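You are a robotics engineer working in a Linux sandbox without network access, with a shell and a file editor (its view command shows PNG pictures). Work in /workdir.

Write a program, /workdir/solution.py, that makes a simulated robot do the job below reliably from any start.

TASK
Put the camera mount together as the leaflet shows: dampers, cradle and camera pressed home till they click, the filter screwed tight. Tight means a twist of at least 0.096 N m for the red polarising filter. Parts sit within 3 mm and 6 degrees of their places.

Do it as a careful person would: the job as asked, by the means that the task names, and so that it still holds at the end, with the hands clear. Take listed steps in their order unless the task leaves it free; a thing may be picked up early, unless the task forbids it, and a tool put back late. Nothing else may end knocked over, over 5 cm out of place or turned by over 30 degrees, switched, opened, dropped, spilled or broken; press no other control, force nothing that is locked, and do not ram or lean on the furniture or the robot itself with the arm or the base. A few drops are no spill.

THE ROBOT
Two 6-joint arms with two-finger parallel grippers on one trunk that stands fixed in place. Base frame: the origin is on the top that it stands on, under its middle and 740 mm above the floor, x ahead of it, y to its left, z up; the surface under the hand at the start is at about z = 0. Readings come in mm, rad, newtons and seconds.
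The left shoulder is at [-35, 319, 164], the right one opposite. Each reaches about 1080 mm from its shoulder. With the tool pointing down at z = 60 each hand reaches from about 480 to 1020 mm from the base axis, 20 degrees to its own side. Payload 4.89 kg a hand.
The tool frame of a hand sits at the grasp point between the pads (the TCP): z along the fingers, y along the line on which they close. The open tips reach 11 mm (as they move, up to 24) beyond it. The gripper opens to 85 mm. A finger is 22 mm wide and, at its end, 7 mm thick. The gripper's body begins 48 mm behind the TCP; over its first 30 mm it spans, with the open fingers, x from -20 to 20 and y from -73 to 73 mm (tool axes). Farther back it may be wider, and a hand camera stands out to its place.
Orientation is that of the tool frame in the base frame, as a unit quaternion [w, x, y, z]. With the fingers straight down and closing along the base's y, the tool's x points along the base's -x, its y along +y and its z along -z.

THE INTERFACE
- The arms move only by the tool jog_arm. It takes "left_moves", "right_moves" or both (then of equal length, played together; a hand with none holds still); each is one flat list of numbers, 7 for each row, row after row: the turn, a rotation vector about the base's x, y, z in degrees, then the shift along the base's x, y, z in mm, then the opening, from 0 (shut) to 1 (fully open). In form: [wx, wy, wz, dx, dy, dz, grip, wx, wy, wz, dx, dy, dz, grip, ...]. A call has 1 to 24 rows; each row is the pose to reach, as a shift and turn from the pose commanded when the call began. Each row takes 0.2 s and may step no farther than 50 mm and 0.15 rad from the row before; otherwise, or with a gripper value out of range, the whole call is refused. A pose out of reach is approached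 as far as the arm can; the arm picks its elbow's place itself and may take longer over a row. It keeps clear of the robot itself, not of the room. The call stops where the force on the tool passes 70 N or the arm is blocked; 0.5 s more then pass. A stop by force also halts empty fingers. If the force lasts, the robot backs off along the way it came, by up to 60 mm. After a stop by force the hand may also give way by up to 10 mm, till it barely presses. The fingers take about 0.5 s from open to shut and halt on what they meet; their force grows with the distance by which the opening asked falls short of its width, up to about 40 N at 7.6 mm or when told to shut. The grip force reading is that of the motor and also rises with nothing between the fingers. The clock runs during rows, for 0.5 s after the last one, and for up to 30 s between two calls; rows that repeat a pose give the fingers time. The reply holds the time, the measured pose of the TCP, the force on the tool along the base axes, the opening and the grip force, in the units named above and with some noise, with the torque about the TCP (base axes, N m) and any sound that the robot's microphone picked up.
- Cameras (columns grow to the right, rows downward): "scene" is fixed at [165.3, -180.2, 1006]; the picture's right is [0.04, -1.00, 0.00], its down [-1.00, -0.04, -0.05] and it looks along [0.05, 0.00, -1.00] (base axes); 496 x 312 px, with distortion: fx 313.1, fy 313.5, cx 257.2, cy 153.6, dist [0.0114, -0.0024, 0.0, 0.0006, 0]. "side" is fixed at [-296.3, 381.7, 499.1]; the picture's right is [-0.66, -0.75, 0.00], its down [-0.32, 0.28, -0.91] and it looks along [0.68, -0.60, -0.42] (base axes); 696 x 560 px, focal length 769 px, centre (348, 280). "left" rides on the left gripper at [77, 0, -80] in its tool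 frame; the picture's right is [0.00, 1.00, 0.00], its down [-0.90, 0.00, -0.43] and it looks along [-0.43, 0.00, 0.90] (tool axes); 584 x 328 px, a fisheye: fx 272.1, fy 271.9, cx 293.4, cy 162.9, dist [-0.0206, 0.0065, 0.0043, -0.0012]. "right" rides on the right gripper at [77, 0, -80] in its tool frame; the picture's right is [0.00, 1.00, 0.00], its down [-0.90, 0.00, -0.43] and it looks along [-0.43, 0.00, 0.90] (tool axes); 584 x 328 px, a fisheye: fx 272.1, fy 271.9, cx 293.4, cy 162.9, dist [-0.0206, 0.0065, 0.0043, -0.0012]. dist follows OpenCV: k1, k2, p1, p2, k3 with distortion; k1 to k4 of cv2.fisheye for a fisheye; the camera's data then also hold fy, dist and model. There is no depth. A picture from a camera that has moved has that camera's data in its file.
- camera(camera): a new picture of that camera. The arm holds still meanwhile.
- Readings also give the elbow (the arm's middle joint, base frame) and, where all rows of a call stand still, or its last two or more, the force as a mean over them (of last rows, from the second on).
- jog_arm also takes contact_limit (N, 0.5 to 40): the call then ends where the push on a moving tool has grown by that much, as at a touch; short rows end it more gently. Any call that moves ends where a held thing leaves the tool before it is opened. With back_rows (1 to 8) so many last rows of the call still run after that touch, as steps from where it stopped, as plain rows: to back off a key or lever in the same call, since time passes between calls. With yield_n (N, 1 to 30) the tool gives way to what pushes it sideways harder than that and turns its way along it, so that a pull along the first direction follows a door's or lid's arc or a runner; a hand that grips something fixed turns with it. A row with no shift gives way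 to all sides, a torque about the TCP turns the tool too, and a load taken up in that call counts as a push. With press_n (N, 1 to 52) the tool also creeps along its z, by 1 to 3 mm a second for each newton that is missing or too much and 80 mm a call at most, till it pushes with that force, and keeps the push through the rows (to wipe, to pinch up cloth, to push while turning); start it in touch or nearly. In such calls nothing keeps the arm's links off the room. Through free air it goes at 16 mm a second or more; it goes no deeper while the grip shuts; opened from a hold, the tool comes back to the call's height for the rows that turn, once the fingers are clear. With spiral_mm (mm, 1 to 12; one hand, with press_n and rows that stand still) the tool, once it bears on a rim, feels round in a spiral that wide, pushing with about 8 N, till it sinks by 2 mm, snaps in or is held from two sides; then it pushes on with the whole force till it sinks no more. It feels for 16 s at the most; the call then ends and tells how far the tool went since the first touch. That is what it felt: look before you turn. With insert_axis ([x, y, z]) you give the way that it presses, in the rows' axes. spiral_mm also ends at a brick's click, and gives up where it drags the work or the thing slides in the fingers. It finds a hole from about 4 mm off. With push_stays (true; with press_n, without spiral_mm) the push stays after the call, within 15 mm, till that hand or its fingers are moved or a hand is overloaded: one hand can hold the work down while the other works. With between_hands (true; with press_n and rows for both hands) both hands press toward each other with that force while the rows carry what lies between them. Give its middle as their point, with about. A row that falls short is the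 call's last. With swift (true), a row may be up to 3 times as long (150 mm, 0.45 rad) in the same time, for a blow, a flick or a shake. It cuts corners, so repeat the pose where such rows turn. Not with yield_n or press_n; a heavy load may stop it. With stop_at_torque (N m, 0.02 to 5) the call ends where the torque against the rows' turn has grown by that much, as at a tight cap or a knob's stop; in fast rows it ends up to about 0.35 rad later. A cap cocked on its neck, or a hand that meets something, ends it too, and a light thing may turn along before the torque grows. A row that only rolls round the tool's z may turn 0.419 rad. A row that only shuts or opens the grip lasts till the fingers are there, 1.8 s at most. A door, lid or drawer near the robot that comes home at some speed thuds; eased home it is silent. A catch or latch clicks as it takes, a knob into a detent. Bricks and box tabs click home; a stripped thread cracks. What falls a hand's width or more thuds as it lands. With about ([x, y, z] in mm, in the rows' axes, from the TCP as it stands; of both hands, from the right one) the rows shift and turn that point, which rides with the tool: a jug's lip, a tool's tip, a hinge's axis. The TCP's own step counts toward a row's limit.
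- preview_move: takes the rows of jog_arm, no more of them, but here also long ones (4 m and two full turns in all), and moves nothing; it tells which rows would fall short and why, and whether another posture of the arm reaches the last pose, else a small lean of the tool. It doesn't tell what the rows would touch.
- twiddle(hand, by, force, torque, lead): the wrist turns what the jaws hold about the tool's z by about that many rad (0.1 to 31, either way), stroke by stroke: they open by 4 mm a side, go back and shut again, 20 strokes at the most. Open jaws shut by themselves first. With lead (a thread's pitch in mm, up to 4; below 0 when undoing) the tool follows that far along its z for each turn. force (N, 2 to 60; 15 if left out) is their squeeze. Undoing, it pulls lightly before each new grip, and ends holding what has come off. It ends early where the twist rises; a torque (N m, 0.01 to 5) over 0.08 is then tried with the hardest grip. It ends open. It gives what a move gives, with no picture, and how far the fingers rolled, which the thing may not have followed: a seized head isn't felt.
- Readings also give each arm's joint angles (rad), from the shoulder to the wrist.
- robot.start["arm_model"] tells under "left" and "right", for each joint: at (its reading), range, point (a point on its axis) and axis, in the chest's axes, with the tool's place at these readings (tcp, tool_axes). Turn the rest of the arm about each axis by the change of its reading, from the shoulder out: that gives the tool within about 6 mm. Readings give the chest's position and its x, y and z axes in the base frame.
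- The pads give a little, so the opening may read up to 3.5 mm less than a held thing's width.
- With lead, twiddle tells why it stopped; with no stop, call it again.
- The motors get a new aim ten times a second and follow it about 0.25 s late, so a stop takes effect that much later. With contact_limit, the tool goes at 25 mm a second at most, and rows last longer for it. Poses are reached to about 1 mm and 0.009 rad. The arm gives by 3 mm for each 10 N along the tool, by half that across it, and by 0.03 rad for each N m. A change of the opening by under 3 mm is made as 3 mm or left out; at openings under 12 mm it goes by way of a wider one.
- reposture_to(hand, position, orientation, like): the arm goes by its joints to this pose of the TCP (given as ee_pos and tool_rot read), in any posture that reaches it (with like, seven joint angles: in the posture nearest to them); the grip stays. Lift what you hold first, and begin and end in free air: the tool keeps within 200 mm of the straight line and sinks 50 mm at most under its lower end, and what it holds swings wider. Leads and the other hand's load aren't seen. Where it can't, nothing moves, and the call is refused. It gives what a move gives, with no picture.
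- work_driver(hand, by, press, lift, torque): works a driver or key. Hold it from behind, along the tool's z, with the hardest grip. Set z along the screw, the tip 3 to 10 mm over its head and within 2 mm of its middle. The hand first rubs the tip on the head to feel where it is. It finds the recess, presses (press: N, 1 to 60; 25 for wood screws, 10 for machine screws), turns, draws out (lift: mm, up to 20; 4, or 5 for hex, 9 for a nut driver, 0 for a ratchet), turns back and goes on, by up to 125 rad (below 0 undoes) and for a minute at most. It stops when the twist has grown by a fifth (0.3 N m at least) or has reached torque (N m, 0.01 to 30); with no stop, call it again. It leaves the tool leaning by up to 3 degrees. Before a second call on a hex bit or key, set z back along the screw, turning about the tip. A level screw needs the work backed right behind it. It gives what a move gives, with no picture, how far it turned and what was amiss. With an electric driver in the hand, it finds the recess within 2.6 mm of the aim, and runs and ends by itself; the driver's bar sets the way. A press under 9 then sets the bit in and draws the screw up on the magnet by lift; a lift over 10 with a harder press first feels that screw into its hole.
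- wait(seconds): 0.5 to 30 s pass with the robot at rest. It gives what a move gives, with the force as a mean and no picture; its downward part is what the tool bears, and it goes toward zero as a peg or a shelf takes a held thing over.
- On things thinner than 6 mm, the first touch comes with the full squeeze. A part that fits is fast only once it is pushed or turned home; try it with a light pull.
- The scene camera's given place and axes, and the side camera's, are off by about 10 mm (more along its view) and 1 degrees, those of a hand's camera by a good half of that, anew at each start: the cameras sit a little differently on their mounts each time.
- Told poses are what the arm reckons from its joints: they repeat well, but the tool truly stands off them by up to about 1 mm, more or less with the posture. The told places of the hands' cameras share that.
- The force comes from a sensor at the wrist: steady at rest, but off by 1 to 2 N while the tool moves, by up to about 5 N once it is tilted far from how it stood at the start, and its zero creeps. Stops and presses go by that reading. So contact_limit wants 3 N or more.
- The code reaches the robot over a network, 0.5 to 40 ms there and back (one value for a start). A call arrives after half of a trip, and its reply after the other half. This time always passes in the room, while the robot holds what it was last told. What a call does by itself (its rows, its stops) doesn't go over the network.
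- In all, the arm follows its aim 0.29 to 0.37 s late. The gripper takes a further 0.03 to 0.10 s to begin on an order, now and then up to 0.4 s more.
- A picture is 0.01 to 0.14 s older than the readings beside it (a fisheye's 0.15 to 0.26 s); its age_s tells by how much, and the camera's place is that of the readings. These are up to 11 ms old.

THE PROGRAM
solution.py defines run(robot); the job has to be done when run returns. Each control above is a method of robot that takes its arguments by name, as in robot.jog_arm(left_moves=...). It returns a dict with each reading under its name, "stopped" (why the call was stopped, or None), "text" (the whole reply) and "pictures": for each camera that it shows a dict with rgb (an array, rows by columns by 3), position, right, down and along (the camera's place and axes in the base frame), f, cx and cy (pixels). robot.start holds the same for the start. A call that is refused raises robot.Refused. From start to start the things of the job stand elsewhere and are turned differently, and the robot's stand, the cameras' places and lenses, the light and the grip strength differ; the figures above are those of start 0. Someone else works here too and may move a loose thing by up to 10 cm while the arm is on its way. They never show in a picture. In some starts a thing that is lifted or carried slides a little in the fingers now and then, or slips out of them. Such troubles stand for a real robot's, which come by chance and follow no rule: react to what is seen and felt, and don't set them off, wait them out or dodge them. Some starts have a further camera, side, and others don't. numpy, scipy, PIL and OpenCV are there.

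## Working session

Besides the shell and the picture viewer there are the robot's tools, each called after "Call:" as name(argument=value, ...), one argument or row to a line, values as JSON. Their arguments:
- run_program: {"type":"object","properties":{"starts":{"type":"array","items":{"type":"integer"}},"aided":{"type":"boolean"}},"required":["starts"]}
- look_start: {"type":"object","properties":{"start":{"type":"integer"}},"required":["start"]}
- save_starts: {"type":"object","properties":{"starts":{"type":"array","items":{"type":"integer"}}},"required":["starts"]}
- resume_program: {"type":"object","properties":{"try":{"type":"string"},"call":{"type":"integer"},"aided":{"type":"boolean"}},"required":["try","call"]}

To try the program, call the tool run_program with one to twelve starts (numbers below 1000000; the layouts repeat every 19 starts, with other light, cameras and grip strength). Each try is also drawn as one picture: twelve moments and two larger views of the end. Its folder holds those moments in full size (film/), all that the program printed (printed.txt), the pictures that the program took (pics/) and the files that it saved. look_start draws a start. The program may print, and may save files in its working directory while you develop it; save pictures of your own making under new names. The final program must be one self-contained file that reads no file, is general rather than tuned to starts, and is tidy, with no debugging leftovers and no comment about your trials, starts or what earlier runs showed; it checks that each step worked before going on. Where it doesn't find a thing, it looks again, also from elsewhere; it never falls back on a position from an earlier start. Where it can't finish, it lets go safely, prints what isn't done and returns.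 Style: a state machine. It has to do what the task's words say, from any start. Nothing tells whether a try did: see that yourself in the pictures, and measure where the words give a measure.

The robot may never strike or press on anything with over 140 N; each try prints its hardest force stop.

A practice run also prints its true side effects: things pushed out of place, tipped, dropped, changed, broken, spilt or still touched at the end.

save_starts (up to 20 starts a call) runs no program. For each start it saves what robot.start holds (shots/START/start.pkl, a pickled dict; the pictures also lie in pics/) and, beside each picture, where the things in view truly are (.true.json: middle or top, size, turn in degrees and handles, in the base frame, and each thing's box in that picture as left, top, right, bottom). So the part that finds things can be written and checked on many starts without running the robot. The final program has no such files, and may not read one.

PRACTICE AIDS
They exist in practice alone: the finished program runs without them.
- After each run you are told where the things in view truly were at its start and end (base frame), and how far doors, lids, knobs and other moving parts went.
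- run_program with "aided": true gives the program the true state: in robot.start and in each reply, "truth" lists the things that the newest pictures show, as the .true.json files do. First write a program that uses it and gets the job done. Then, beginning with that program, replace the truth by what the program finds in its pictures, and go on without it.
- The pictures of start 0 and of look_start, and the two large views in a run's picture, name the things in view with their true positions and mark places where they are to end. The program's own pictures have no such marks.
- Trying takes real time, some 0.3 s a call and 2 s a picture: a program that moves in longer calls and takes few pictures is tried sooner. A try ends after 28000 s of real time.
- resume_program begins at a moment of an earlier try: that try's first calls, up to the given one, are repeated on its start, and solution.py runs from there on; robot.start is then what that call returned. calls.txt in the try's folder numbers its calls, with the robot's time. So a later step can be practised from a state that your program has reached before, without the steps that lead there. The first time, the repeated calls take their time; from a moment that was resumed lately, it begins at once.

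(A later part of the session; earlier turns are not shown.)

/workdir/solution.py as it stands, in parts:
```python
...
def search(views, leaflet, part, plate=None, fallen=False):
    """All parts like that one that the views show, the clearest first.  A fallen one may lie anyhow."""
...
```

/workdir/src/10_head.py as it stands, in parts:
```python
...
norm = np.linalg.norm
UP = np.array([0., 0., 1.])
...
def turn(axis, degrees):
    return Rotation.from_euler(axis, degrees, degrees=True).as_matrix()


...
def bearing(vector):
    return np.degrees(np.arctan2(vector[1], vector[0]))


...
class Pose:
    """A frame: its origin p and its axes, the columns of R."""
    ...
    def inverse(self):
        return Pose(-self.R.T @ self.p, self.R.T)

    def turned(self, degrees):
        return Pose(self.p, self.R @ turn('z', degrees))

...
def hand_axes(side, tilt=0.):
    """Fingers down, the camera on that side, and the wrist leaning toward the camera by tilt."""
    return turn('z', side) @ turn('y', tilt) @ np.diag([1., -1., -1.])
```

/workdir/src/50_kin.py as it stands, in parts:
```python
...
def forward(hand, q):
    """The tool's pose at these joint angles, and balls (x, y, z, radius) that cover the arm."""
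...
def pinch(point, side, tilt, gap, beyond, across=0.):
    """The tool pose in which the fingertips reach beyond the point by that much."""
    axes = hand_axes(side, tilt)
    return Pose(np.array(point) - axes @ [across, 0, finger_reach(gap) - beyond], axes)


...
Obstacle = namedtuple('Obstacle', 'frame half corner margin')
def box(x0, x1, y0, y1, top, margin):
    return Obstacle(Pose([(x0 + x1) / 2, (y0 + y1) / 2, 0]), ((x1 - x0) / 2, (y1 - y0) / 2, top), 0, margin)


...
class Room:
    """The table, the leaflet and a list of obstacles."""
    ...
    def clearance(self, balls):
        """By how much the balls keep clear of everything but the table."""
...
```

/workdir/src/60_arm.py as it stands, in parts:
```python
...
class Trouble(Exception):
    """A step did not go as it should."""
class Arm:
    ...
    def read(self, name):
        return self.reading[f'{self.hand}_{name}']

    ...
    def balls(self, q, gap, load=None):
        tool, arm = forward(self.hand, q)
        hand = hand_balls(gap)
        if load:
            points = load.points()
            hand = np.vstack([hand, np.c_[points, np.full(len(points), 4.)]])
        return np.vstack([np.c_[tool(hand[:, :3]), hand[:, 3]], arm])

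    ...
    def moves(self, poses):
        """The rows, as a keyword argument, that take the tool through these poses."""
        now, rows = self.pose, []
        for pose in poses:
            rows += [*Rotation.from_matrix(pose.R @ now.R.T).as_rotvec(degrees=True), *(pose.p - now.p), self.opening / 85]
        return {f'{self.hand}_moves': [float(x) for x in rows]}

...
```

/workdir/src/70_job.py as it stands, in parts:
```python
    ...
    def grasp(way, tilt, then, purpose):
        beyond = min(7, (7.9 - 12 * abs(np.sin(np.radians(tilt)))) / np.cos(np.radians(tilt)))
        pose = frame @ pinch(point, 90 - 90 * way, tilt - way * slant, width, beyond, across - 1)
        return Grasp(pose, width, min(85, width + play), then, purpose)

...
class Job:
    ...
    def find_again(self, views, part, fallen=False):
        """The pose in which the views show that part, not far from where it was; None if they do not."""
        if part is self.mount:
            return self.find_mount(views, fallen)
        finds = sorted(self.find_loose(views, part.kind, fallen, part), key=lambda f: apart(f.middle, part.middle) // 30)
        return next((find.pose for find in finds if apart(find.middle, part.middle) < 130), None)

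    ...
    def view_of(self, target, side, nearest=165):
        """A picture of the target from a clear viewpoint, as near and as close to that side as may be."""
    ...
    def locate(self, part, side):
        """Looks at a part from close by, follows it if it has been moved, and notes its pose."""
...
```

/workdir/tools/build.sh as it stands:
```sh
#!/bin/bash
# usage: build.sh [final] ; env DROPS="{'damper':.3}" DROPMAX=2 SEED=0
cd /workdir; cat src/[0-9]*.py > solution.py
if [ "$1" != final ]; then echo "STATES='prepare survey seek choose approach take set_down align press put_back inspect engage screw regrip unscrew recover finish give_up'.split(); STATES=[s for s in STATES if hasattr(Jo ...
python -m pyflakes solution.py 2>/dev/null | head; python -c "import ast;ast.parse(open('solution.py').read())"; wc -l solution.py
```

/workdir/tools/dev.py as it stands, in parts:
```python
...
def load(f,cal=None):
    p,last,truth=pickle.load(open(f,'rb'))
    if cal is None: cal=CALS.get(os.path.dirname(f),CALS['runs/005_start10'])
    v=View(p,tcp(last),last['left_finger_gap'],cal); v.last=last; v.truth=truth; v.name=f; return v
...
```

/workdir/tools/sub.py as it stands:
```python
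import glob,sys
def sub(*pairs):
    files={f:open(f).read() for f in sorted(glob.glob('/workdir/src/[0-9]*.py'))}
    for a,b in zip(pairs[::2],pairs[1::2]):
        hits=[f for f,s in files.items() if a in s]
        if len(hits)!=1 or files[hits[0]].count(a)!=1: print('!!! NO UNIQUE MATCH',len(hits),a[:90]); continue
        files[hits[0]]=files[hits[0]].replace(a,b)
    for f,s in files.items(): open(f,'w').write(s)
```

View /workdir/start0/pics/000_side.png

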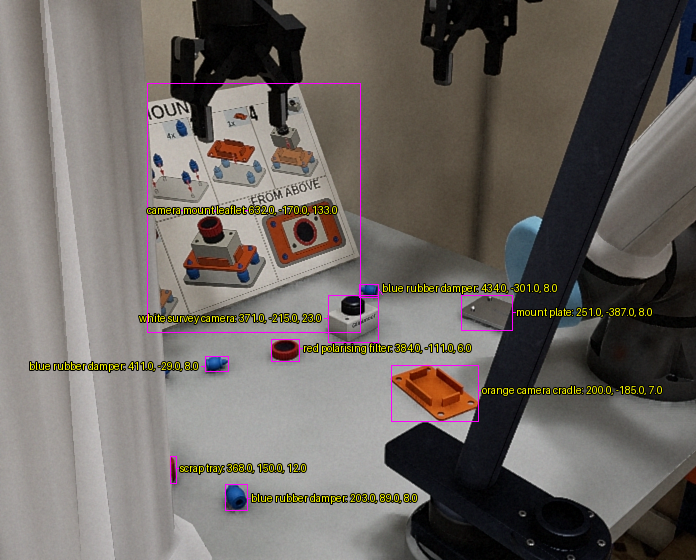

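```bash
cd /workdir && cat > /tmp/a.py <<'E'
import json,numpy as np,cv2,glob
c=json.load(open('start0/pics/000_side.json')); print({k:c[k] for k in c if k!='rgb'})
def px(p):
    v=np.array(p)-c['position']; return np.round([c['cx']+c['f']*v@c['right']/(v@c['along']),c['cy']+c['f']*v@c['down']/(v@c['along'])])
for z in (0,100,200,300,400,500): print(z,px([0,0,z]))
print(px([165,-180,1006]),px([60,-420,0]),px([60,-420,164]))
E
python /tmp/a.py
```

```text
{'position': [-296.3, 381.7, 499.1], 'right': [-0.6596, -0.7516, 0.0], 'down': [-0.3192, 0.2802, -0.9053], 'along': [0.6804, -0.5972, -0.4247], 'f': 769.3, 'cx': 348.0, 'cy': 280.0, 'age_s': 0.045}
0 [458. 580.]
100 [465. 485.]
200 [474. 376.]
300 [485. 248.]
400 [497.  98.]
500 [512. -83.]
[  557. -1073.] [651. 374.] [675. 249.]
```

View /workdir/start0/pics/000_scene.png

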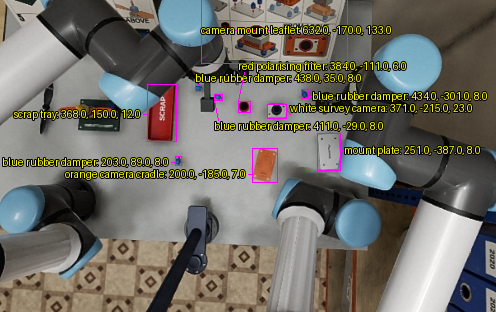

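```bash
cd /workdir && cat > /tmp/a.py <<'E'
import json,numpy as np,cv2,glob
def plane(f,a,b):
    c=json.load(open(f)); R=np.c_[c['right'],c['down'],c['along']]
    r=[R@[(u-c['cx'])/c['f'],(v-c['cy'])/c['f'],1] for u,v in (a,b)]; n=np.cross(*r); n/=np.linalg.norm(n); return n,n@c['position']
n1,d1=plane('start0/pics/000_side.json',(481,470),(650,0)); n2,d2=plane('start0/pics/000_scene.json',(196,240),(157,311))
for z in (100,200,300,400,500,600): print(np.linalg.solve([n1,n2,[0,0,1]],[d1,d2,z]).round())
ims=[cv2.imread(f) for f in sorted(glob.glob('shots/*/pics/*scene.png'))[:12]]
ims=[cv2.resize(i[190:312,120:280],None,fx=2,fy=2,interpolation=cv2.INTER_CUBIC) for i in ims]
cv2.imwrite('v/a.png',np.vstack([np.hstack(ims[i:i+4]) for i in (0,4,8)]))
E
python /tmp/a.py
```

```text
[ 14. -42. 100.]
[-12. -37. 200.]
[-37. -31. 300.]
[-63. -25. 400.]
[-88. -20. 500.]
[-113.  -14.  600.]
```

View /workdir/v/a.png

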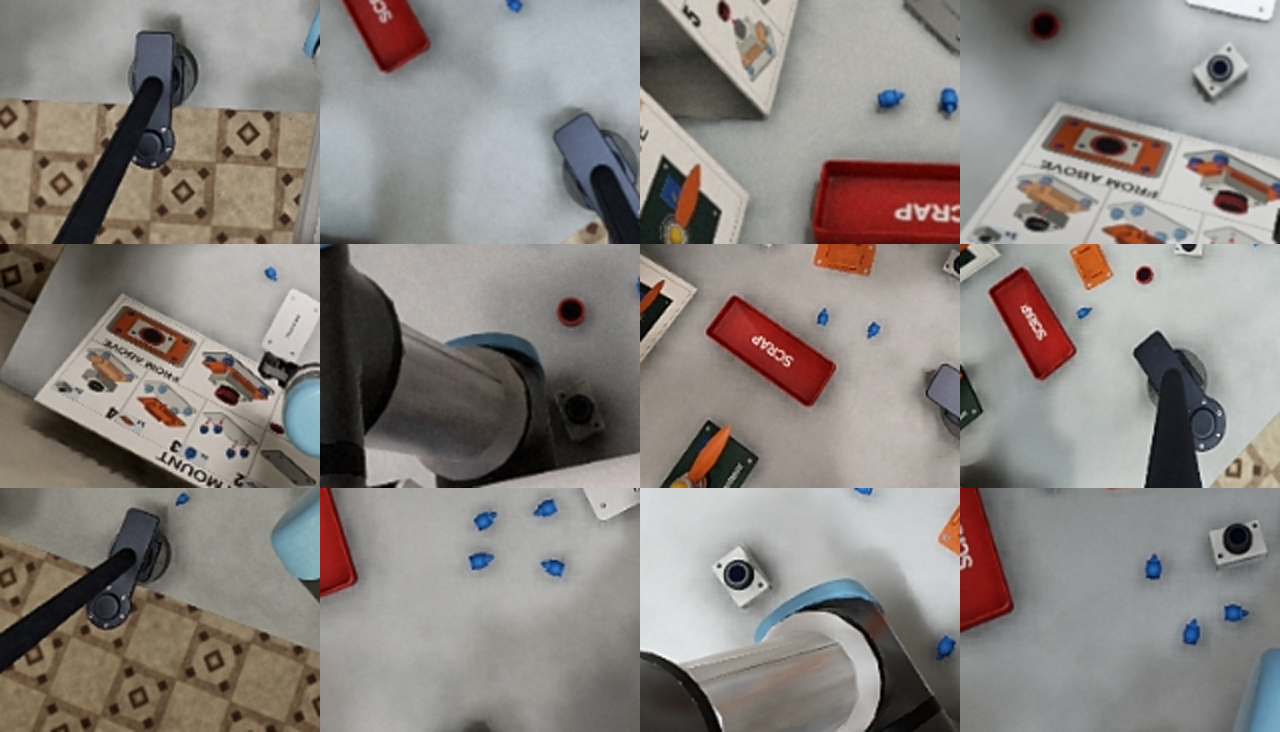

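```bash
cd /workdir && cat >> /tmp/a.py <<'E'
for z in (100,200,300,400,500): print(z,np.linalg.solve([n1,[0,1,0],[0,0,1]],[d1,0,z]).round(),np.linalg.solve([n2,[0,1,0],[0,0,1]],[d2,0,z]).round())
exec(open('tools/dev.py').read())
import re
D=pickle.load(open('runs/022_start12/prev.pkl','rb')); good,bad=pickle.load(open('v/body.pkl','rb'))
class R: start={}
L=Arm(R,'left')
for lean in (0,10,15,20):
  for x0 in (0,):
    post=Room(None,[Obstacle(Pose([x0,0,100],turn('y',-lean))@Pose([0,0,500]),(0,0,500),0,20)])
    G=np.array([[post.clearance(L.balls(q,34)[s]) for s in (slice(0,22),slice(22,28),slice(28,36),slice(36,None))] for q in good]); B=np.array([post.clearance(L.balls(q,34)) for q in bad])
    print(lean,G.min(0).round(),np.sort(B).round())
E
python /tmp/a.py | tail -n +7
```

```text
100 [ -8.   0. 100.] [-72.   0. 100.]
200 [-31.   0. 200.] [-86.   0. 200.]
300 [-53.   0. 300.] [-100.    0.  300.]
400 [-76.   0. 400.] [-114.    0.  400.]
500 [-98.   0. 500.] [-128.    0.  500.]
0 [-55. -30.  22. -66.] [-66. -63. -61. -60. -60. -55. -55. -54. -53. -53. -52. -50. -47. -46.
 -39. -31. -29. -28. -20. -17. -12. -12. -10.  -8.  -4.  -1.  27.  28.]
10 [-20.   5.  72. -34.] [-39. -37. -34. -31. -30. -29. -28. -28. -27. -24. -24. -23. -22. -20.
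 -18. -16. -15. -13.   2.   4.   5.   7.  12.  32.  35.  40.  50.  53.]
15 [-4. 27. 93. -5.] [-19. -16. -16. -15. -15. -15. -14. -13. -12. -12. -10. -10.  -9.  -8.
  -7.  -6.  -2.   1.   5.  12.  13.  16.  19.  55.  58.  64.  71.  75.]
20 [ -3.  50. 113.   9.] [-16. -12. -11. -11.  -2.  -0.  -0.   0.   2.   4.   5.   7.   8.  10.
  12.  12.  12.  12.  15.  17.  19.  22.  31.  79.  82.  88.  94.  99.]
```

```bash
cd /workdir && cat > /tmp/e.py <<'E'
import sys; sys.path.insert(0,'tools')
from sub import sub
sub("""ROBOT_STAND = [box(0, 0, 0, 0, 25, 62), box(-80, 80, -25, 25, 115, 10), box(0, 0, 0, 0, 2000, 40),
               box(-900, 170, -1200, -570, 2000, 15)]""","""# The robot's middle foot with the post that leans back from it, and the shelf to its right.
ROBOT_STAND = [box(0, 0, 0, 0, 25, 62), box(-80, 80, -25, 25, 115, 10),
               Obstacle(Pose([0, 0, 100], turn('y', -13)), (0, 0, 2000), 0, 35), box(-900, 170, -1200, -570, 2000, 15)]""")
sub("""        now, rows = self.pose, []
        for pose in poses:
            rows += [*Rotation.from_matrix(pose.R @ now.R.T).as_rotvec(degrees=True), *(pose.p - now.p), self.opening / 85]
""","""        now, spin, rows = self.pose, np.zeros(3), []
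        for pose in poses:
            short = Rotation.from_matrix(pose.R @ now.R.T).as_rotvec(degrees=True)
            long = short * (1 - 360 / max(norm(short), 1e-6))
            spin = short if norm(short - spin) <= norm(long - spin) else long
            rows += [*spin, *(pose.p - now.p), self.opening / 85]
""")
sub("""        if part.kind not in self.suspects:
            self.locate(part, side)
            return
        views = [view for swing in (-90, 180, 90, 0) if (view := self.view_of(part.middle, side + swing, 185))]
        pose = views and self.find_again(views, part, fallen=True)
        if not pose:
            raise Trouble(f'the {part.kind} is not to be made out')
        part.pose = pose
""","""        swings = (-90, 180, 90, 0) if part.kind in self.suspects else ()
        views = [view for swing in swings if (view := self.view_of(part.middle, side + swing, 185))]
        if views and (pose := self.find_again(views, part, fallen=True)):
            part.pose = pose
        else:
            self.locate(part, side)
""")
sub("""    def grasp(way, tilt, then, purpose):
        beyond = min(7, (7.9 - 12 * abs(np.sin(np.radians(tilt)))) / np.cos(np.radians(tilt)))
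        pose = frame @ pinch(point, 90 - 90 * way, tilt - way * slant, width, beyond, across - 1)
""","""    def grasp(way, tilt, then, purpose, roll=0):
        beyond = min(7, (7.9 - 12 * abs(np.sin(np.radians(tilt)))) / np.cos(np.radians(tilt))) - abs(roll) / 3
        pose = frame.turned(roll) @ pinch(point, 90 - 90 * way, tilt - way * slant, width, beyond, across - 1)
""")
sub("""        yield [grasp(way, tilt, tilt, 'move') for way in (1, -1) for tilt in {lean, -lean}]
""","""        yield [grasp(way, tilt, tilt, 'move') for way in (1, -1) for tilt in {lean, -lean}]
    if part.kind == 'damper' and play <= 10:
        yield [grasp(way, 0, 0, 'move', roll) for way in (1, -1) for roll in (-13, 13)]
""")
E
python /tmp/e.py; tools/build.sh
```

```text
1527 solution.py
```

Call:
run_program(
  starts=[18],
  aided=true,
)

```text
start 18: the program ran to its end; ended at 1471 s after 1162 calls; force stops 0; side effects: none; picture: runs/024_start18/film.png
truly, at the start (base frame, mm): mount plate middle [358.0, -479.0, 8.0], turned -178.0 degrees; blue rubber damper middle [197.0, -382.0, 8.0], turned -8.0 degrees; blue rubber damper middle [379.0, -215.0, 8.0], turned 95.0 degrees; blue rubber damper middle [324.0, -219.0, 8.0], turned -84.0 degrees; blue rubber damper middle [339.0, -152.0, 8.0], turned 101.0 degrees; orange camera cradle middle [349.0, -361.0, 7.0], turned -9.0 degrees; white survey camera middle [174.0, -146.0, 23.0], turned 63.0 degrees; red polarising filter middle [452.0, -198.0, 6.0], turned 97.0 degrees; scrap tray middle [368.0, 50.0, 12.0], turned 0.0 degrees; yellow spinner cone middle [338.0, 250.0, 116.0], turned -90.0 degrees; knurled propeller nut middle [338.0, 250.0, 96.0], turned -90.0 degrees; blue clamp washer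 middle [338.0, 250.0, 85.0], turned -90.0 degrees; new propeller middle [338.0, 250.0, 76.0], turned -90.0 degrees; thruster leaflet middle [632.0, 250.0, 133.0], turned -90.0 degrees; camera mount leaflet middle [630.0, -290.0, 133.0], turned -91.0 degrees
truly, at the end (base frame, mm): mount plate middle [231.0, -271.0, 8.0], turned -148.0 degrees; blue rubber damper middle [159.0, -335.0, 8.0], turned 53.0 degrees; blue rubber damper middle [277.0, -267.0, 22.0], turned -118.0 degrees; blue rubber damper middle [255.0, -231.0, 22.0], turned 55.0 degrees; blue rubber damper middle [207.0, -310.0, 22.0], turned -85.0 degrees; orange camera cradle middle [349.0, -361.0, 7.0], turned -9.0 degrees; white survey camera middle [174.0, -146.0, 23.0], turned 63.0 degrees; red polarising filter middle [452.0, -198.0, 6.0], turned 97.0 degrees
Trouble: neither hand can get at the damper
Trouble: neither hand can get at the damper
Trouble: neither hand can get at the damper
Trouble: neither hand can get at the damper
Trouble: neither hand can get at the damper
Trouble: neither hand can get at the damper
Trouble: neither hand can get at the damper
Trouble: neither hand can get at the damper
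Trouble: neither hand can get at the damper
Trouble: neither hand can get at the damper
Trouble: neither hand can get at the damper
Trouble: neither hand can get at the damper
Trouble: neither hand can get at the damper
Trouble: neither hand can get at the damper
Not done: mounting a damper, mounting a cradle, mounting a camera, mounting a filter
```

```bash
cd /workdir && n=$(grep -n '!!' runs/024_start18/log.txt | head -1 | cut -d: -f1); head -n $n runs/024_start18/log.txt | tail -30 | cut -c1-160; grep -c "preview ref" runs/024_start18/log.txt; ls runs/024_start18/look* | tail -1
```

```text
      fit spot/blue [333.7, -146.2, 0.0] d [0.3, 1.0, 0.0] w [0.0, 0.0, -1.6] score 0.92 shown 1.00
take damper t334.4 cpu12
   #243 t337.3 l {'contact_limit': 5} [333.2, -145.4, 27.6] -179 aim [333.7, -146.2, 28.0] F [0.6, 0.5, -0.2] Mz 0.02 gap 36.5 0.2 
   #244 look l [333.0, -145.0, 28.0] -179 0
      fit take/blue [333.7, -146.1, 0.0] d [0.0, 0.1, 0.0] w [0.0, 0.0, -2.5] score 0.92 shown 1.00
   #245 t339.1 l {} [333.5, -145.7, 27.8] -179 aim [333.2, -145.4, 27.6] F [0.8, 0.1, 0.0] Mz 0.01 gap 16.3 29.8 
   grasp left mount 0 0 36
align damper t340.5 cpu12
   #250 look l [208.0, -309.0, 54.0] 62 0
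      fit load_sits_well/blue [208.6, -309.9, 26.5] d [-0.5, 0.8, -0.4] w [-0.0, -0.1, -0.0] score 0.80 shown 0.50
      fit track_mount/light [232.1, -271.4, 0.0] d [0.7, -1.4, 0.0] w [0.0, 0.0, -0.0] score 0.78 shown 0.81
press damper t352.7 cpu12
   #256 t357.9 l {'contact_limit': 25} [208.2, -310.1, 35.9] 61 aim [208.4, -309.7, 23.5] F [0.5, 0.2, 0.8] Mz -0.01 gap 16.3 30.1 ['heard: snap', 'stopped in r
inspect damper t361.2 cpu12
   #263 look l [231.0, -273.0, 84.0] 61 0
      fit spot/light [232.5, -271.2, 0.0] d [0.4, 0.2, 0.0] w [0.0, 0.0, -0.1] score 0.74 shown 1.00
      fit inspect/blue [208.3, -310.7, 9.0] d [-0.3, -0.1, 0.0] w [0.0, 0.0, -3.3] score 0.93 shown 1.00
choose damper t365.5 cpu12
approach damper t365.5 cpu12
   #267 look l [195.0, -380.0, 78.0] -9 0
      fit spot/blue [210.7, -383.2, 8.4] d [0.0, 0.0, 0.0] w [0.0, 0.0, 0.0] score 0.00 shown 0.00
   #271 look l [173.0, -339.0, 77.0] -9 15
      fit spot/blue [170.1, -343.9, 8.4] d [-0.1, -0.1, 0.0] w [-0.0, 0.0, 0.8] score 0.90 shown 1.00
   preview refuses [172.0, -328.0, 69.0] [1.18, 0.69, 1.42, 2.22, 1.38, -2.6]
   preview refuses [177.0, -331.0, 69.0] [1.18, 0.7, 1.4, 2.21, 1.38, -2.6]
   preview refuses [175.0, -330.0, 69.0] [1.18, 0.69, 1.41, 2.21, 1.38, 0.54]
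   preview refuses [175.0, -330.0, 69.0] [1.18, 0.69, 1.41, 2.21, 1.38, 0.54]
   preview refuses [172.0, -328.0, 69.0] [1.18, 0.69, 1.42, 2.22, 1.38, -2.6]
   preview refuses [177.0, -331.0, 69.0] [1.18, 0.7, 1.4, 2.21, 1.38, -2.6]
  !! Trouble('neither hand can get at the damper')
102
runs/024_start18/look998.pkl
```

```bash
cd /workdir && cat src/10_head.py src/20_parts.py src/50_kin.py src/60_arm.py > solution.py && cat >> solution.py <<'E'
import pickle,re
def run(robot):
    arm=Arm(robot,'left'); arm.opening=30; arm.line(Pose([280,-250,150],hand_axes(50)),30)
    out=[]
    for xy in ((160,-335),(200,-380),(100,-290),(200,-330),(56,-264),(150,-380)):
        line=[]
        for lean,az in [(0,0)]+[(l,a) for l in (15,30,45) for a in (-20,25,70,115)]:
            R=turn('z',az)@turn('y',lean)@turn('z',50-az)@np.diag([1.,-1,-1])
            goal=Pose([*xy,25],R); q=inverse('left',goal)
            if q is None: line.append(f'{lean}/{az}:X'); continue
            qs=np.linspace(arm.joints,q,25)[1:]
            t=robot.preview_move(**arm.moves([forward('left',x)[0] for x in qs]))['text']; out.append((qs,t))
            m=re.search(r'row (\d+): (.*?); short by (\S+) mm',t)
            line.append(f'{lean}/{az}:'+(m[2].split()[-1]+m[1] if m else 'OK'))
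        print(xy,*line)
    pickle.dump(out,open('prev.pkl','wb'))
E
```

```text
(no output)
```

Call:
resume_program(
  try="runs/024_start18",
  call=271,
)

```text
start 18: the program ran to its end; ended at 378 s after 78 calls; force stops 0; side effects: none; picture: runs/025_start18/film.png
truly, at the start (base frame, mm): mount plate middle [358.0, -479.0, 8.0], turned -178.0 degrees; blue rubber damper middle [197.0, -382.0, 8.0], turned -8.0 degrees; blue rubber damper middle [379.0, -215.0, 8.0], turned 95.0 degrees; blue rubber damper middle [324.0, -219.0, 8.0], turned -84.0 degrees; blue rubber damper middle [339.0, -152.0, 8.0], turned 101.0 degrees; orange camera cradle middle [349.0, -361.0, 7.0], turned -9.0 degrees; white survey camera middle [174.0, -146.0, 23.0], turned 63.0 degrees; red polarising filter middle [452.0, -198.0, 6.0], turned 97.0 degrees; scrap tray middle [368.0, 50.0, 12.0], turned 0.0 degrees; yellow spinner cone middle [338.0, 250.0, 116.0], turned -90.0 degrees; knurled propeller nut middle [338.0, 250.0, 96.0], turned -90.0 degrees; blue clamp washer middle [338.0, 250.0, 85.0], turned -90.0 degrees; new propeller middle [338.0, 250.0, 76.0], turned -90.0 degrees; thruster leaflet middle [632.0, 250.0, 133.0], turned -90.0 degrees; camera mount leaflet middle [630.0, -290.0, 133.0], turned -91.0 degrees
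truly, at the end (base frame, mm): mount plate middle [231.0, -271.0, 8.0], turned -148.0 degrees; blue rubber damper middle [159.0, -335.0, 8.0], turned 53.0 degrees; blue rubber damper middle [277.0, -267.0, 22.0], turned -118.0 degrees; blue rubber damper middle [255.0, -231.0, 22.0], turned 55.0 degrees; blue rubber damper middle [207.0, -310.0, 22.0], turned -85.0 degrees; orange camera cradle middle [349.0, -361.0, 7.0], turned -9.0 degrees; white survey camera middle [174.0, -146.0, 23.0], turned 63.0 degrees; red polarising filter middle [452.0, -198.0, 6.0], turned 97.0 degrees; scrap tray middle [368.0, 50.0, 12.0], turned 0.0 degrees; camera mount leaflet middle [630.0, -290.0, 133.0], turned -91.0 degrees
(160, -335) 0/0:arm24 15/-20:OK 15/25:OK 15/70:OK 15/115:OK 30/-20:OK 30/25:OK 30/70:OK 30/115:OK 45/-20:OK 45/25:OK 45/70:OK 45/115:OK
(200, -380) 0/0:OK 15/-20:OK 15/25:OK 15/70:OK 15/115:OK 30/-20:OK 30/25:OK 30/70:OK 30/115:OK 45/-20:X 45/25:OK 45/70:OK 45/115:OK
(100, -290) 0/0:arm24 15/-20:OK 15/25:OK 15/70:OK 15/115:OK 30/-20:OK 30/25:OK 30/70:OK 30/115:OK 45/-20:OK 45/25:OK 45/70:OK 45/115:body23
(200, -330) 0/0:OK 15/-20:OK 15/25:OK 15/70:OK 15/115:OK 30/-20:OK 30/25:OK 30/70:OK 30/115:OK 45/-20:OK 45/25:OK 45/70:OK 45/115:OK
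(56, -264) 0/0:OK 15/-20:OK 15/25:OK 15/70:OK 15/115:OK 30/-20:OK 30/25:OK 30/70:OK 30/115:body23 45/-20:OK 45/25:OK 45/70:OK 45/115:body21
(150, -380) 0/0:arm20 15/-20:body22 15/25:body22 15/70:body21 15/115:arm20 30/-20:body22 30/25:body21 30/70:body22 30/115:arm21 45/-20:body21 45/25:body20 45/70:body22 45/115:body21
```

```bash
cd /workdir && cat src/10_head.py src/20_parts.py src/50_kin.py src/60_arm.py > solution.py && cat >> solution.py <<'E'
import pickle,re
def run(robot):
    arm=Arm(robot,'left'); arm.opening=36; print(arm.joints, robot.start['right_joint angles'])
    for q in ([1.18, 0.69, 1.42, 2.22, 1.38, -2.6],[1.18, 0.69, 1.41, 2.21, 1.38, 0.54]):
        q=np.array(q); top=forward('left',q)[0]; qs=np.linspace(arm.joints,q,21)[1:]
        print(top.p, robot.preview_move(**arm.moves([forward('left',x)[0] for x in qs]+[top+-k*UP for k in (10,20,30,43)]))['text'][:330])
    arm.line(Pose([280,-250,150],hand_axes(50)),30)
    for xy in ((150,-380),(120,-340),(60,-300),(180,-420)):
      for op in (27,85):
        arm.opening=op; line=[]
        for lean,side in ((30,50),(30,140),(30,230),(45,50)):
            d=(np.array(xy)-[60,-420]); az=bearing(d); d=np.r_[d/norm(d),0]
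            R=turn('z',az)@turn('y',lean)@turn('z',side-50)@np.diag([1.,-1,-1])
            q=inverse('left',Pose(np.array([60,-420,25])+d*190,R))
            if q is None: line.append('X'); continue
            ps=[forward('left',x)[0] for x in np.linspace(arm.joints,q,13)[1:]]; ps+=[ps[-1]+-d*10*k for k in range(1,13)]
            t=robot.preview_move(**arm.moves(ps))['text']; m=re.search(r'row (\d+): (.*?); short by (\S+) mm',t)
            line.append(f'{lean}/{side}:'+(f'{m[2].split()[-1]} r={190-10*(int(m[1])-12)+float(m[3]):.0f}' if m else 'OK'))
        print(round(az),op,*line)
E
```

```text
(no output)
```

Call:
resume_program(
  try="runs/024_start18",
  call=271,
)

```text
start 18: the program ran to its end; ended at 376 s after 33 calls; force stops 0; side effects: none; picture: runs/026_start18/film.png
truly, at the start (base frame, mm): mount plate middle [358.0, -479.0, 8.0], turned -178.0 degrees; blue rubber damper middle [197.0, -382.0, 8.0], turned -8.0 degrees; blue rubber damper middle [379.0, -215.0, 8.0], turned 95.0 degrees; blue rubber damper middle [324.0, -219.0, 8.0], turned -84.0 degrees; blue rubber damper middle [339.0, -152.0, 8.0], turned 101.0 degrees; orange camera cradle middle [349.0, -361.0, 7.0], turned -9.0 degrees; white survey camera middle [174.0, -146.0, 23.0], turned 63.0 degrees; red polarising filter middle [452.0, -198.0, 6.0], turned 97.0 degrees; scrap tray middle [368.0, 50.0, 12.0], turned 0.0 degrees; yellow spinner cone middle [338.0, 250.0, 116.0], turned -90.0 degrees; knurled propeller nut middle [338.0, 250.0, 96.0], turned -90.0 degrees; blue clamp washer middle [338.0, 250.0, 85.0], turned -90.0 degrees; new propeller middle [338.0, 250.0, 76.0], turned -90.0 degrees; thruster leaflet middle [632.0, 250.0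, 133.0], turned -90.0 degrees; camera mount leaflet middle [630.0, -290.0, 133.0], turned -91.0 degrees
truly, at the end (base frame, mm): mount plate middle [231.0, -271.0, 8.0], turned -148.0 degrees; blue rubber damper middle [159.0, -335.0, 8.0], turned 53.0 degrees; blue rubber damper middle [277.0, -267.0, 22.0], turned -118.0 degrees; blue rubber damper middle [255.0, -231.0, 22.0], turned 55.0 degrees; blue rubber damper middle [207.0, -310.0, 22.0], turned -85.0 degrees; orange camera cradle middle [349.0, -361.0, 7.0], turned -9.0 degrees; white survey camera middle [174.0, -146.0, 23.0], turned 63.0 degrees; red polarising filter middle [452.0, -198.0, 6.0], turned 97.0 degrees; scrap tray middle [368.0, 50.0, 12.0], turned 0.0 degrees; camera mount leaflet middle [630.0, -290.0, 133.0], turned -91.0 degrees
[ 1.176  0.813  1.1    1.773  1.353 -2.129] [1.571, 0.003, 0.0, 0.443, -0.003, 1.574, 0.007]
[ 172.65544664 -325.69827509   65.31141251] left hand would fall short: row 14, 15, 16, 17, 18, 19, 20, 21, 22, 23, 24 (row 14: the arm would meet the robot's body; short by 2.0 mm and 0.07 rad; no clear posture reaches the last pose from here; it does with the tool turned by [-0.419, 0.314, 0.0] rad about the base axes)
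[ 173.41572784 -327.54368006   68.68524193] left hand would fall short: row 12, 13, 14, 15, 16, 17, 18, 19, 20, 21, 22, 23, 24 (row 12: the arm would meet the robot's body; short by 0.0 mm and 0.07 rad; no clear posture reaches the last pose from here; it does with the tool turned by [-0.419, 0.314, 0.0] rad about the base axes)
24 27 30/50:body r=106 30/140:body r=125 30/230:arm r=112 45/50:body r=105
24 85 30/50:body r=106 30/140:body r=125 30/230:arm r=112 45/50:body r=105
53 27 30/50:body r=110 30/140:body r=136 30/230:arm r=115 45/50:body r=110
53 85 30/50:body r=110 30/140:body r=136 30/230:arm r=115 45/50:body r=110
90 27 30/50:body r=204 30/140:body r=203 30/230:body r=203 45/50:body r=208
90 85 30/50:body r=204 30/140:body r=203 30/230:body r=203 45/50:body r=208
0 27 30/50:body r=111 30/140:body r=136 30/230:arm r=111 X
0 85 30/50:body r=111 30/140:body r=136 30/230:arm r=111 X
```

```bash
cd /workdir && ls && wc -l src/*.py && cat src/10_head.py src/20_parts.py src/50_kin.py
```

```text
pics
runs
shots
solution.py
src
src_v1
start0
tools
v
   74 src/10_head.py
  102 src/20_parts.py
   90 src/30_view.py
   76 src/35_calib.py
   94 src/40_fit.py
  115 src/45_find.py
  119 src/50_kin.py
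  175 src/60_arm.py
  605 src/70_job.py
 1450 total
"""Puts the camera mount together: four dampers on the plate, then cradle, camera and filter.

The left arm does the work and sees with its hand camera; the right arm stands aside and only
fetches what the left one cannot reach.  Lengths are in mm, headings and tilts in degrees.
"""
import contextlib
import copy
import itertools
from collections import Counter, namedtuple

import cv2
import numpy as np
from scipy.ndimage import gaussian_filter1d
from scipy.optimize import least_squares
from scipy.spatial.transform import Rotation

norm = np.linalg.norm
UP = np.array([0., 0., 1.])


# ---------------------------------------------------------------- poses

def turn(axis, degrees):
    return Rotation.from_euler(axis, degrees, degrees=True).as_matrix()


def heading(degrees):
    return np.array([np.cos(np.radians(degrees)), np.sin(np.radians(degrees)), 0.])


def bearing(vector):
    return np.degrees(np.arctan2(vector[1], vector[0]))


def apart(a, b):
    """Distance of two points as seen from above."""
    return float(np.hypot(a[0] - b[0], a[1] - b[1]))


class Pose:
    """A frame: its origin p and its axes, the columns of R."""

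    def __init__(self, p, R=np.eye(3)):
        self.p, self.R = np.array(p, float), R

    def __matmul__(self, other):
        return Pose(self.p + self.R @ other.p, self.R @ other.R)

    def __add__(self, shift):
        return Pose(self.p + shift, self.R)

    def __call__(self, points):
        return np.asarray(points, float) @ self.R.T + self.p

    def inverse(self):
        return Pose(-self.R.T @ self.p, self.R.T)

    def turned(self, degrees):
        return Pose(self.p, self.R @ turn('z', degrees))

    @property
    def yaw(self):
        return bearing(self.R[:, 0])

    @property
    def slant(self):
        return np.degrees(np.arccos(np.clip(self.R[2, 2], -1, 1)))


def hand_axes(side, tilt=0.):
    """Fingers down, the camera on that side, and the wrist leaning toward the camera by tilt."""
    return turn('z', side) @ turn('y', tilt) @ np.diag([1., -1., -1.])


# ---------------------------------------------------------------- the parts, each from the middle of its underside

def rings(profile, x=0., y=0.):
    """Points on a round body; the profile lists (radius, height)."""
    a = (np.arange(32) + .5) * np.pi / 16
    return np.vstack([np.c_[x + r * np.cos(a), y + r * np.sin(a), z + 0 * a] for r, z in profile])


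def block(length, width, corner, heights, x=0., y=0.):
    """Points on a block with rounded upright edges."""
    ring = rings([(corner, z) for z in heights])
    ring[:, :2] += np.sign(ring[:, :2]) * [length / 2 - corner, width / 2 - corner] + [x, y]
    return ring


# An outline is a union of convex pieces, hidden in places by the covers.  In its channel it is higher
# than its surroundings (sign 1), lower (-1) or either (0).  A part's outlines are listed from below.
Outline = namedtuple('Outline', 'channel pieces sign covers', defaults=[1, ()])
PINS = [(41., 21.), (41., -21.), (-41., -21.), (-41., 21.)]
PLATE_TOP = 9.
OUTLINES = {
    'plate': [Outline('light', [block(112, 66, 7, [PLATE_TOP])], 0)],
    'damper': [Outline('blue', [rings([(7.5, 0), (7.5, 2)]), rings([(7.5, 16), (7.5, 18)]),
                                rings([(6.8, 3), (8, 6), (8.4, 9), (8, 12), (6.8, 15)]),
                                rings([(3.4, 18), (3.4, 21), (1, 26)])])],
    'cradle': [Outline('orange', [block(100, 58, 6, [0, 3])]
                       + [block(48, 3, .3, [3, 14], y=y) for y in (-22, 22)]
                       + [block(3, 24, .3, [3, 14], x=x) for x in (-31, 31)]),
               Outline('orange', [rings([(3.4, 1.5)], x, y) for x, y in PINS], -1)],
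    'camera': [Outline('light', [block(57, 39.5, 3, [0, 29.5])], 0),
               Outline('dark', [rings([(2.7, 30)], s * 23, s * 11.3) for s in (-1, 1)]),
               Outline('dark', [rings([(16, 30), (16, 41)]), rings([(12, 41), (12, 46)])])],
    'filter': [Outline('red', [rings([(17.3, 0), (17.3, 11)])]),
               Outline('red', [rings([(13, 11)])], -1)],
}

# What the hand has to keep clear of: upright blocks with length, width, corner radius, height, x and y.
SOLIDS = {
    'plate': [(112, 66, 7, PLATE_TOP, 0, 0)] + [(8, 8, 4, 16, *pin) for pin in PINS],
    'damper': [(17, 17, 8.5, 18, 0, 0), (8, 8, 4, 26, 0, 0)],
    'cradle': [(100, 58, 6, 3, 0, 0)] + [(48, 3, 0, 14, 0, y) for y in (-22, 22)]
    + [(3, 24, 0, 14, x, 0) for x in (-31, 31)],
    'camera': [(58, 40, 3, 30, 0, 0), (32, 32, 16, 46, 0, 0)],
    'filter': [(35, 35, 17.5, 11, 0, 0)],
}

# How a part is handled: its size; the widths the fingers close on (the usual one first), how far they open
# for it and the height of their tips on it; the headings at which it looks alike; the height of its seat, how
# far above that it first touches, the push that sends it home, and how far the hand steps back to see the seat.
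Kind = namedtuple('Kind', 'size widths opening tips alike seat lead push step_back')
ROUND = range(0, 360, 15)
KINDS = {
    'plate': Kind((112, 66, 16), [66], 85, 1.5, (0, 180), 0, 0, 0, 0),
    'damper': Kind((17, 17, 26), [17], 36, 4.5, ROUND, PLATE_TOP, 7, 25, 0),
    'cradle': Kind((100, 58, 14), [47, 65], 68, 5.5, (0, 180), 27, 8, 34, 45),
    'camera': Kind((58, 40, 46), [40, 58], 64, 15, (0, 180), 30, 11, 32, 20),
    'filter': Kind((35, 35, 11), [34], 55, 2.5, ROUND, 72.5, 3.5, 10, 35),
}
STEPS = [('damper', pin) for pin in PINS] + [(kind, (0., 0.)) for kind in ('cradle', 'camera', 'filter')]
LYING = Pose([-9, 0, 8.4], turn('y', 90))


class Part:
    """A part, where it is, and the parts mounted on it (with their poses in its frame)."""

    def __init__(self, kind, pose=None, riders=()):
        self.kind, self.pose, self.riders = kind, pose, list(riders)

    @property
    def lying(self):
        return self.kind not in ('plate', 'cradle') and self.pose.slant > 38

    @property
    def middle(self):
        return self.pose([0, 0, KINDS[self.kind].size[2] * .4])

    def members(self):
        return [Part(self.kind, self.pose)] + [Part(r.kind, self.pose @ r.pose) for r in self.riders]

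    @property
    def cradled(self):
        return any(rider.kind == 'cradle' for rider in self.riders)

    def outlines(self, *covers):
        """Its outlines and its riders', but for those under the cradle."""
        members = self.riders[len(PINS):] if self.cradled else [Part(self.kind, Pose([0, 0, 0]))] + self.riders
        layers = [o._replace(pieces=[m.pose(piece) for piece in o.pieces]) for m in members for o in OUTLINES[m.kind]]
        solids = [np.vstack(layer.pieces) for layer in layers] + list(covers)
        return [layer._replace(covers=solids[k + 1:]) for k, layer in enumerate(layers)]

    def surface(self):
        """Points on the outside of the part and its riders."""
        return np.vstack([m.pose(piece) for m in self.members() for o in OUTLINES[m.kind] for piece in o.pieces])

    def points(self):
        """A lattice that fills the part and its riders."""
        length, width, height = KINDS[self.kind].size
        spans = (-length / 2, length / 2), (-width / 2, width / 2), (0, height)
        own = self.pose(list(itertools.product(*(np.linspace(a, b, int((b - a) / 16) + 2) for a, b in spans))))
        return np.vstack([own] + [member.points() for member in self.members()[1:]])


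# ---------------------------------------------------------------- the arms' geometry (the right one is the left one's mirror image)

SHOULDER = np.array([60., 420., 164.])
UPPER_ARM, FOREARM, WRIST_ASIDE, WRIST_LINK, HAND = 425., 392., 134., 100., 242.
JOINT_LOW = np.array([-2.9, -1.6, .2, -1.1, .3, -2.95])
JOINT_HIGH = np.array([2.9, 1.9, 2.8, 4.7, 2.85, 2.95])
MIRROR = {'left': np.array([1., 1., 1.]), 'right': np.array([1., -1., 1.])}
CAMERA_AT = np.array([77., 0., -80.])
CAMERA_ALONG = np.array([-.43, 0., .903])


def forward(hand, q):
    """The tool's pose at these joint angles, and balls (x, y, z, radius) that cover the arm."""
    out, aside = np.array([np.cos(q[0]), -np.sin(q[0]), 0]), np.array([-np.sin(q[0]), -np.cos(q[0]), 0])

    def leaning(angle):
        return np.sin(angle) * out + np.cos(angle) * UP

    pitch = q[1] + q[2] - q[3]
    link = leaning(pitch + np.pi / 2)
    elbow = SHOULDER + UPPER_ARM * leaning(q[1])
    knuckle = elbow + FOREARM * leaning(q[1] + q[2])
    wrist = knuckle + WRIST_ASIDE * aside + WRIST_LINK * link
    z = aside * np.cos(q[4]) - leaning(pitch) * np.sin(q[4])
    x = np.cross(z, link) * np.sin(q[5]) - link * np.cos(q[5])
    chain = [(SHOULDER + WRIST_ASIDE * aside, elbow + WRIST_ASIDE * aside, 6, 62), (elbow, knuckle, 8, 50),
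             (knuckle - 20 * aside, knuckle + WRIST_ASIDE * aside, 4, 48), (wrist - 125 * link, wrist + 10 * link, 4, 48)]
    balls = np.vstack([np.c_[np.linspace(a, b, n) * MIRROR[hand], np.full(n, radius)] for a, b, n, radius in chain])
    p, x, z = (v * MIRROR[hand] for v in (wrist + HAND * z, x, z))
    return Pose(p, np.c_[x, np.cross(z, x), z]), balls


def inverse(hand, pose, any_roll=False):
    """The joint angles for a tool pose, elbow up; None where it is out of reach."""
    p, x, z = (v * MIRROR[hand] for v in (pose.p, pose.R[:, 0], pose.R[:, 2]))
    wrist = p - HAND * z - SHOULDER
    if norm(wrist[:2]) < WRIST_ASIDE + 100:
        return None
    radius = np.sqrt(norm(wrist[:2]) ** 2 - WRIST_ASIDE ** 2)
    swing = -np.arctan2(wrist[1], wrist[0]) - np.arctan2(WRIST_ASIDE, radius)
    out, aside = np.array([np.cos(swing), -np.sin(swing), 0]), np.array([-np.sin(swing), -np.cos(swing), 0])
    link = np.cross(aside, z) / norm(np.cross(aside, z))
    far, high = radius - WRIST_LINK * link @ out, wrist[2] - WRIST_LINK * link[2]
    cosine = (far ** 2 + high ** 2 - UPPER_ARM ** 2 - FOREARM ** 2) / (2 * UPPER_ARM * FOREARM)
    if abs(cosine) > 1:
        return None
    bend = np.arccos(cosine)
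    lift = np.arctan2(far, high) - np.arctan2(FOREARM * np.sin(bend), UPPER_ARM + FOREARM * cosine)
    roll = np.arctan2(x @ np.cross(z, link), -x @ link)
    q = np.array([swing, lift, bend, lift + bend - np.arctan2(-link[2], link @ out), np.arccos(z @ aside), roll])
    return q if np.all(((JOINT_LOW <= q) & (q <= JOINT_HIGH))[:5 if any_roll else 6]) else None


def finger_reach(gap):
    """How far the fingertips stand beyond the TCP at that opening."""
    return np.sqrt(57.15 ** 2 - (gap / 2 - 6) ** 2) - 33.6


def hand_balls(gap):
    """Balls that cover the hand, in the tool's frame; the first four are the fingertips' corners."""
    tip, half = finger_reach(gap), gap / 2
    paired = [(-6, half + 3.5, tip - 5, 5), (6, half + 3.5, tip - 5, 5), (-5, half + 7, tip - 18, 8),
              (5, half + 7, tip - 18, 8), (0, half + 10, tip - 36, 15), (0, 33 + .3 * gap, -45, 17),
              (0, 35 + .22 * gap, -68, 20), (0, 18, -75, 24)]
    single = [(0, 0, -115, 40), (0, 0, -150, 42), (0, 0, -195, 45), (0, 0, -250, 50),
              (79, 0, -88, 24), (50, 0, -110, 22)]
    return np.array([(x, side * y, z, r) for x, y, z, r in paired for side in (-1, 1)] + single)


def pinch(point, side, tilt, gap, beyond, across=0.):
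    """The tool pose in which the fingertips reach beyond the point by that much."""
    axes = hand_axes(side, tilt)
    return Pose(np.array(point) - axes @ [across, 0, finger_reach(gap) - beyond], axes)


def aimed(target, side, tilt, distance):
    """The tool pose in which the hand camera looks at the target from that distance."""
    axes = hand_axes(side, tilt)
    return Pose(target - axes @ (CAMERA_AT + distance * CAMERA_ALONG), axes)


# ---------------------------------------------------------------- what is in the way

# A block with half that size about its frame, grown sideways by the corner radius and all round by the margin.
Obstacle = namedtuple('Obstacle', 'frame half corner margin')


def box(x0, x1, y0, y1, top, margin):
    return Obstacle(Pose([(x0 + x1) / 2, (y0 + y1) / 2, 0]), ((x1 - x0) / 2, (y1 - y0) / 2, top), 0, margin)


# The robot's middle foot with the post that leans back from it, and the shelf to its right.
ROBOT_STAND = [box(0, 0, 0, 0, 25, 62), box(-80, 80, -25, 25, 115, 10),
               Obstacle(Pose([0, 0, 100], turn('y', -13)), (0, 0, 2000), 0, 35), box(-900, 170, -1200, -570, 2000, 15)]


class Room:
    """The table, the leaflet and a list of obstacles."""

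    def __init__(self, leaflet, obstacles, parts=()):
        self.leaflet = leaflet
        obstacles = list(obstacles)
        for member in (m for part in parts for m in part.members()):
            for length, width, corner, height, x, y in SOLIDS[member.kind]:
                half = length / 2 - corner, width / 2 - corner, height / 2
                obstacles.append(Obstacle(member.pose @ Pose([x, y, height / 2]), half, corner, 3))
        frames, self.halves, self.corners, self.margins = (np.array(column) for column in zip(*obstacles))
        self.origins, self.axes = np.array([f.p for f in frames]), np.array([f.R for f in frames])

    def clearance(self, balls):
        """By how much the balls keep clear of everything but the table."""
        local = (balls[None, :, :3] - self.origins[:, None]) @ self.axes
        x, y, z = np.maximum(abs(local) - self.halves[:, None], 0).T
        distance = (np.hypot(np.maximum(np.hypot(x, y) - self.corners, 0), z) - self.margins).min(1)
        if self.leaflet:
            distance = np.minimum(distance, self.leaflet.distance(balls[:, :3]) - 8)
        return (distance - balls[:, 3]).min()
```

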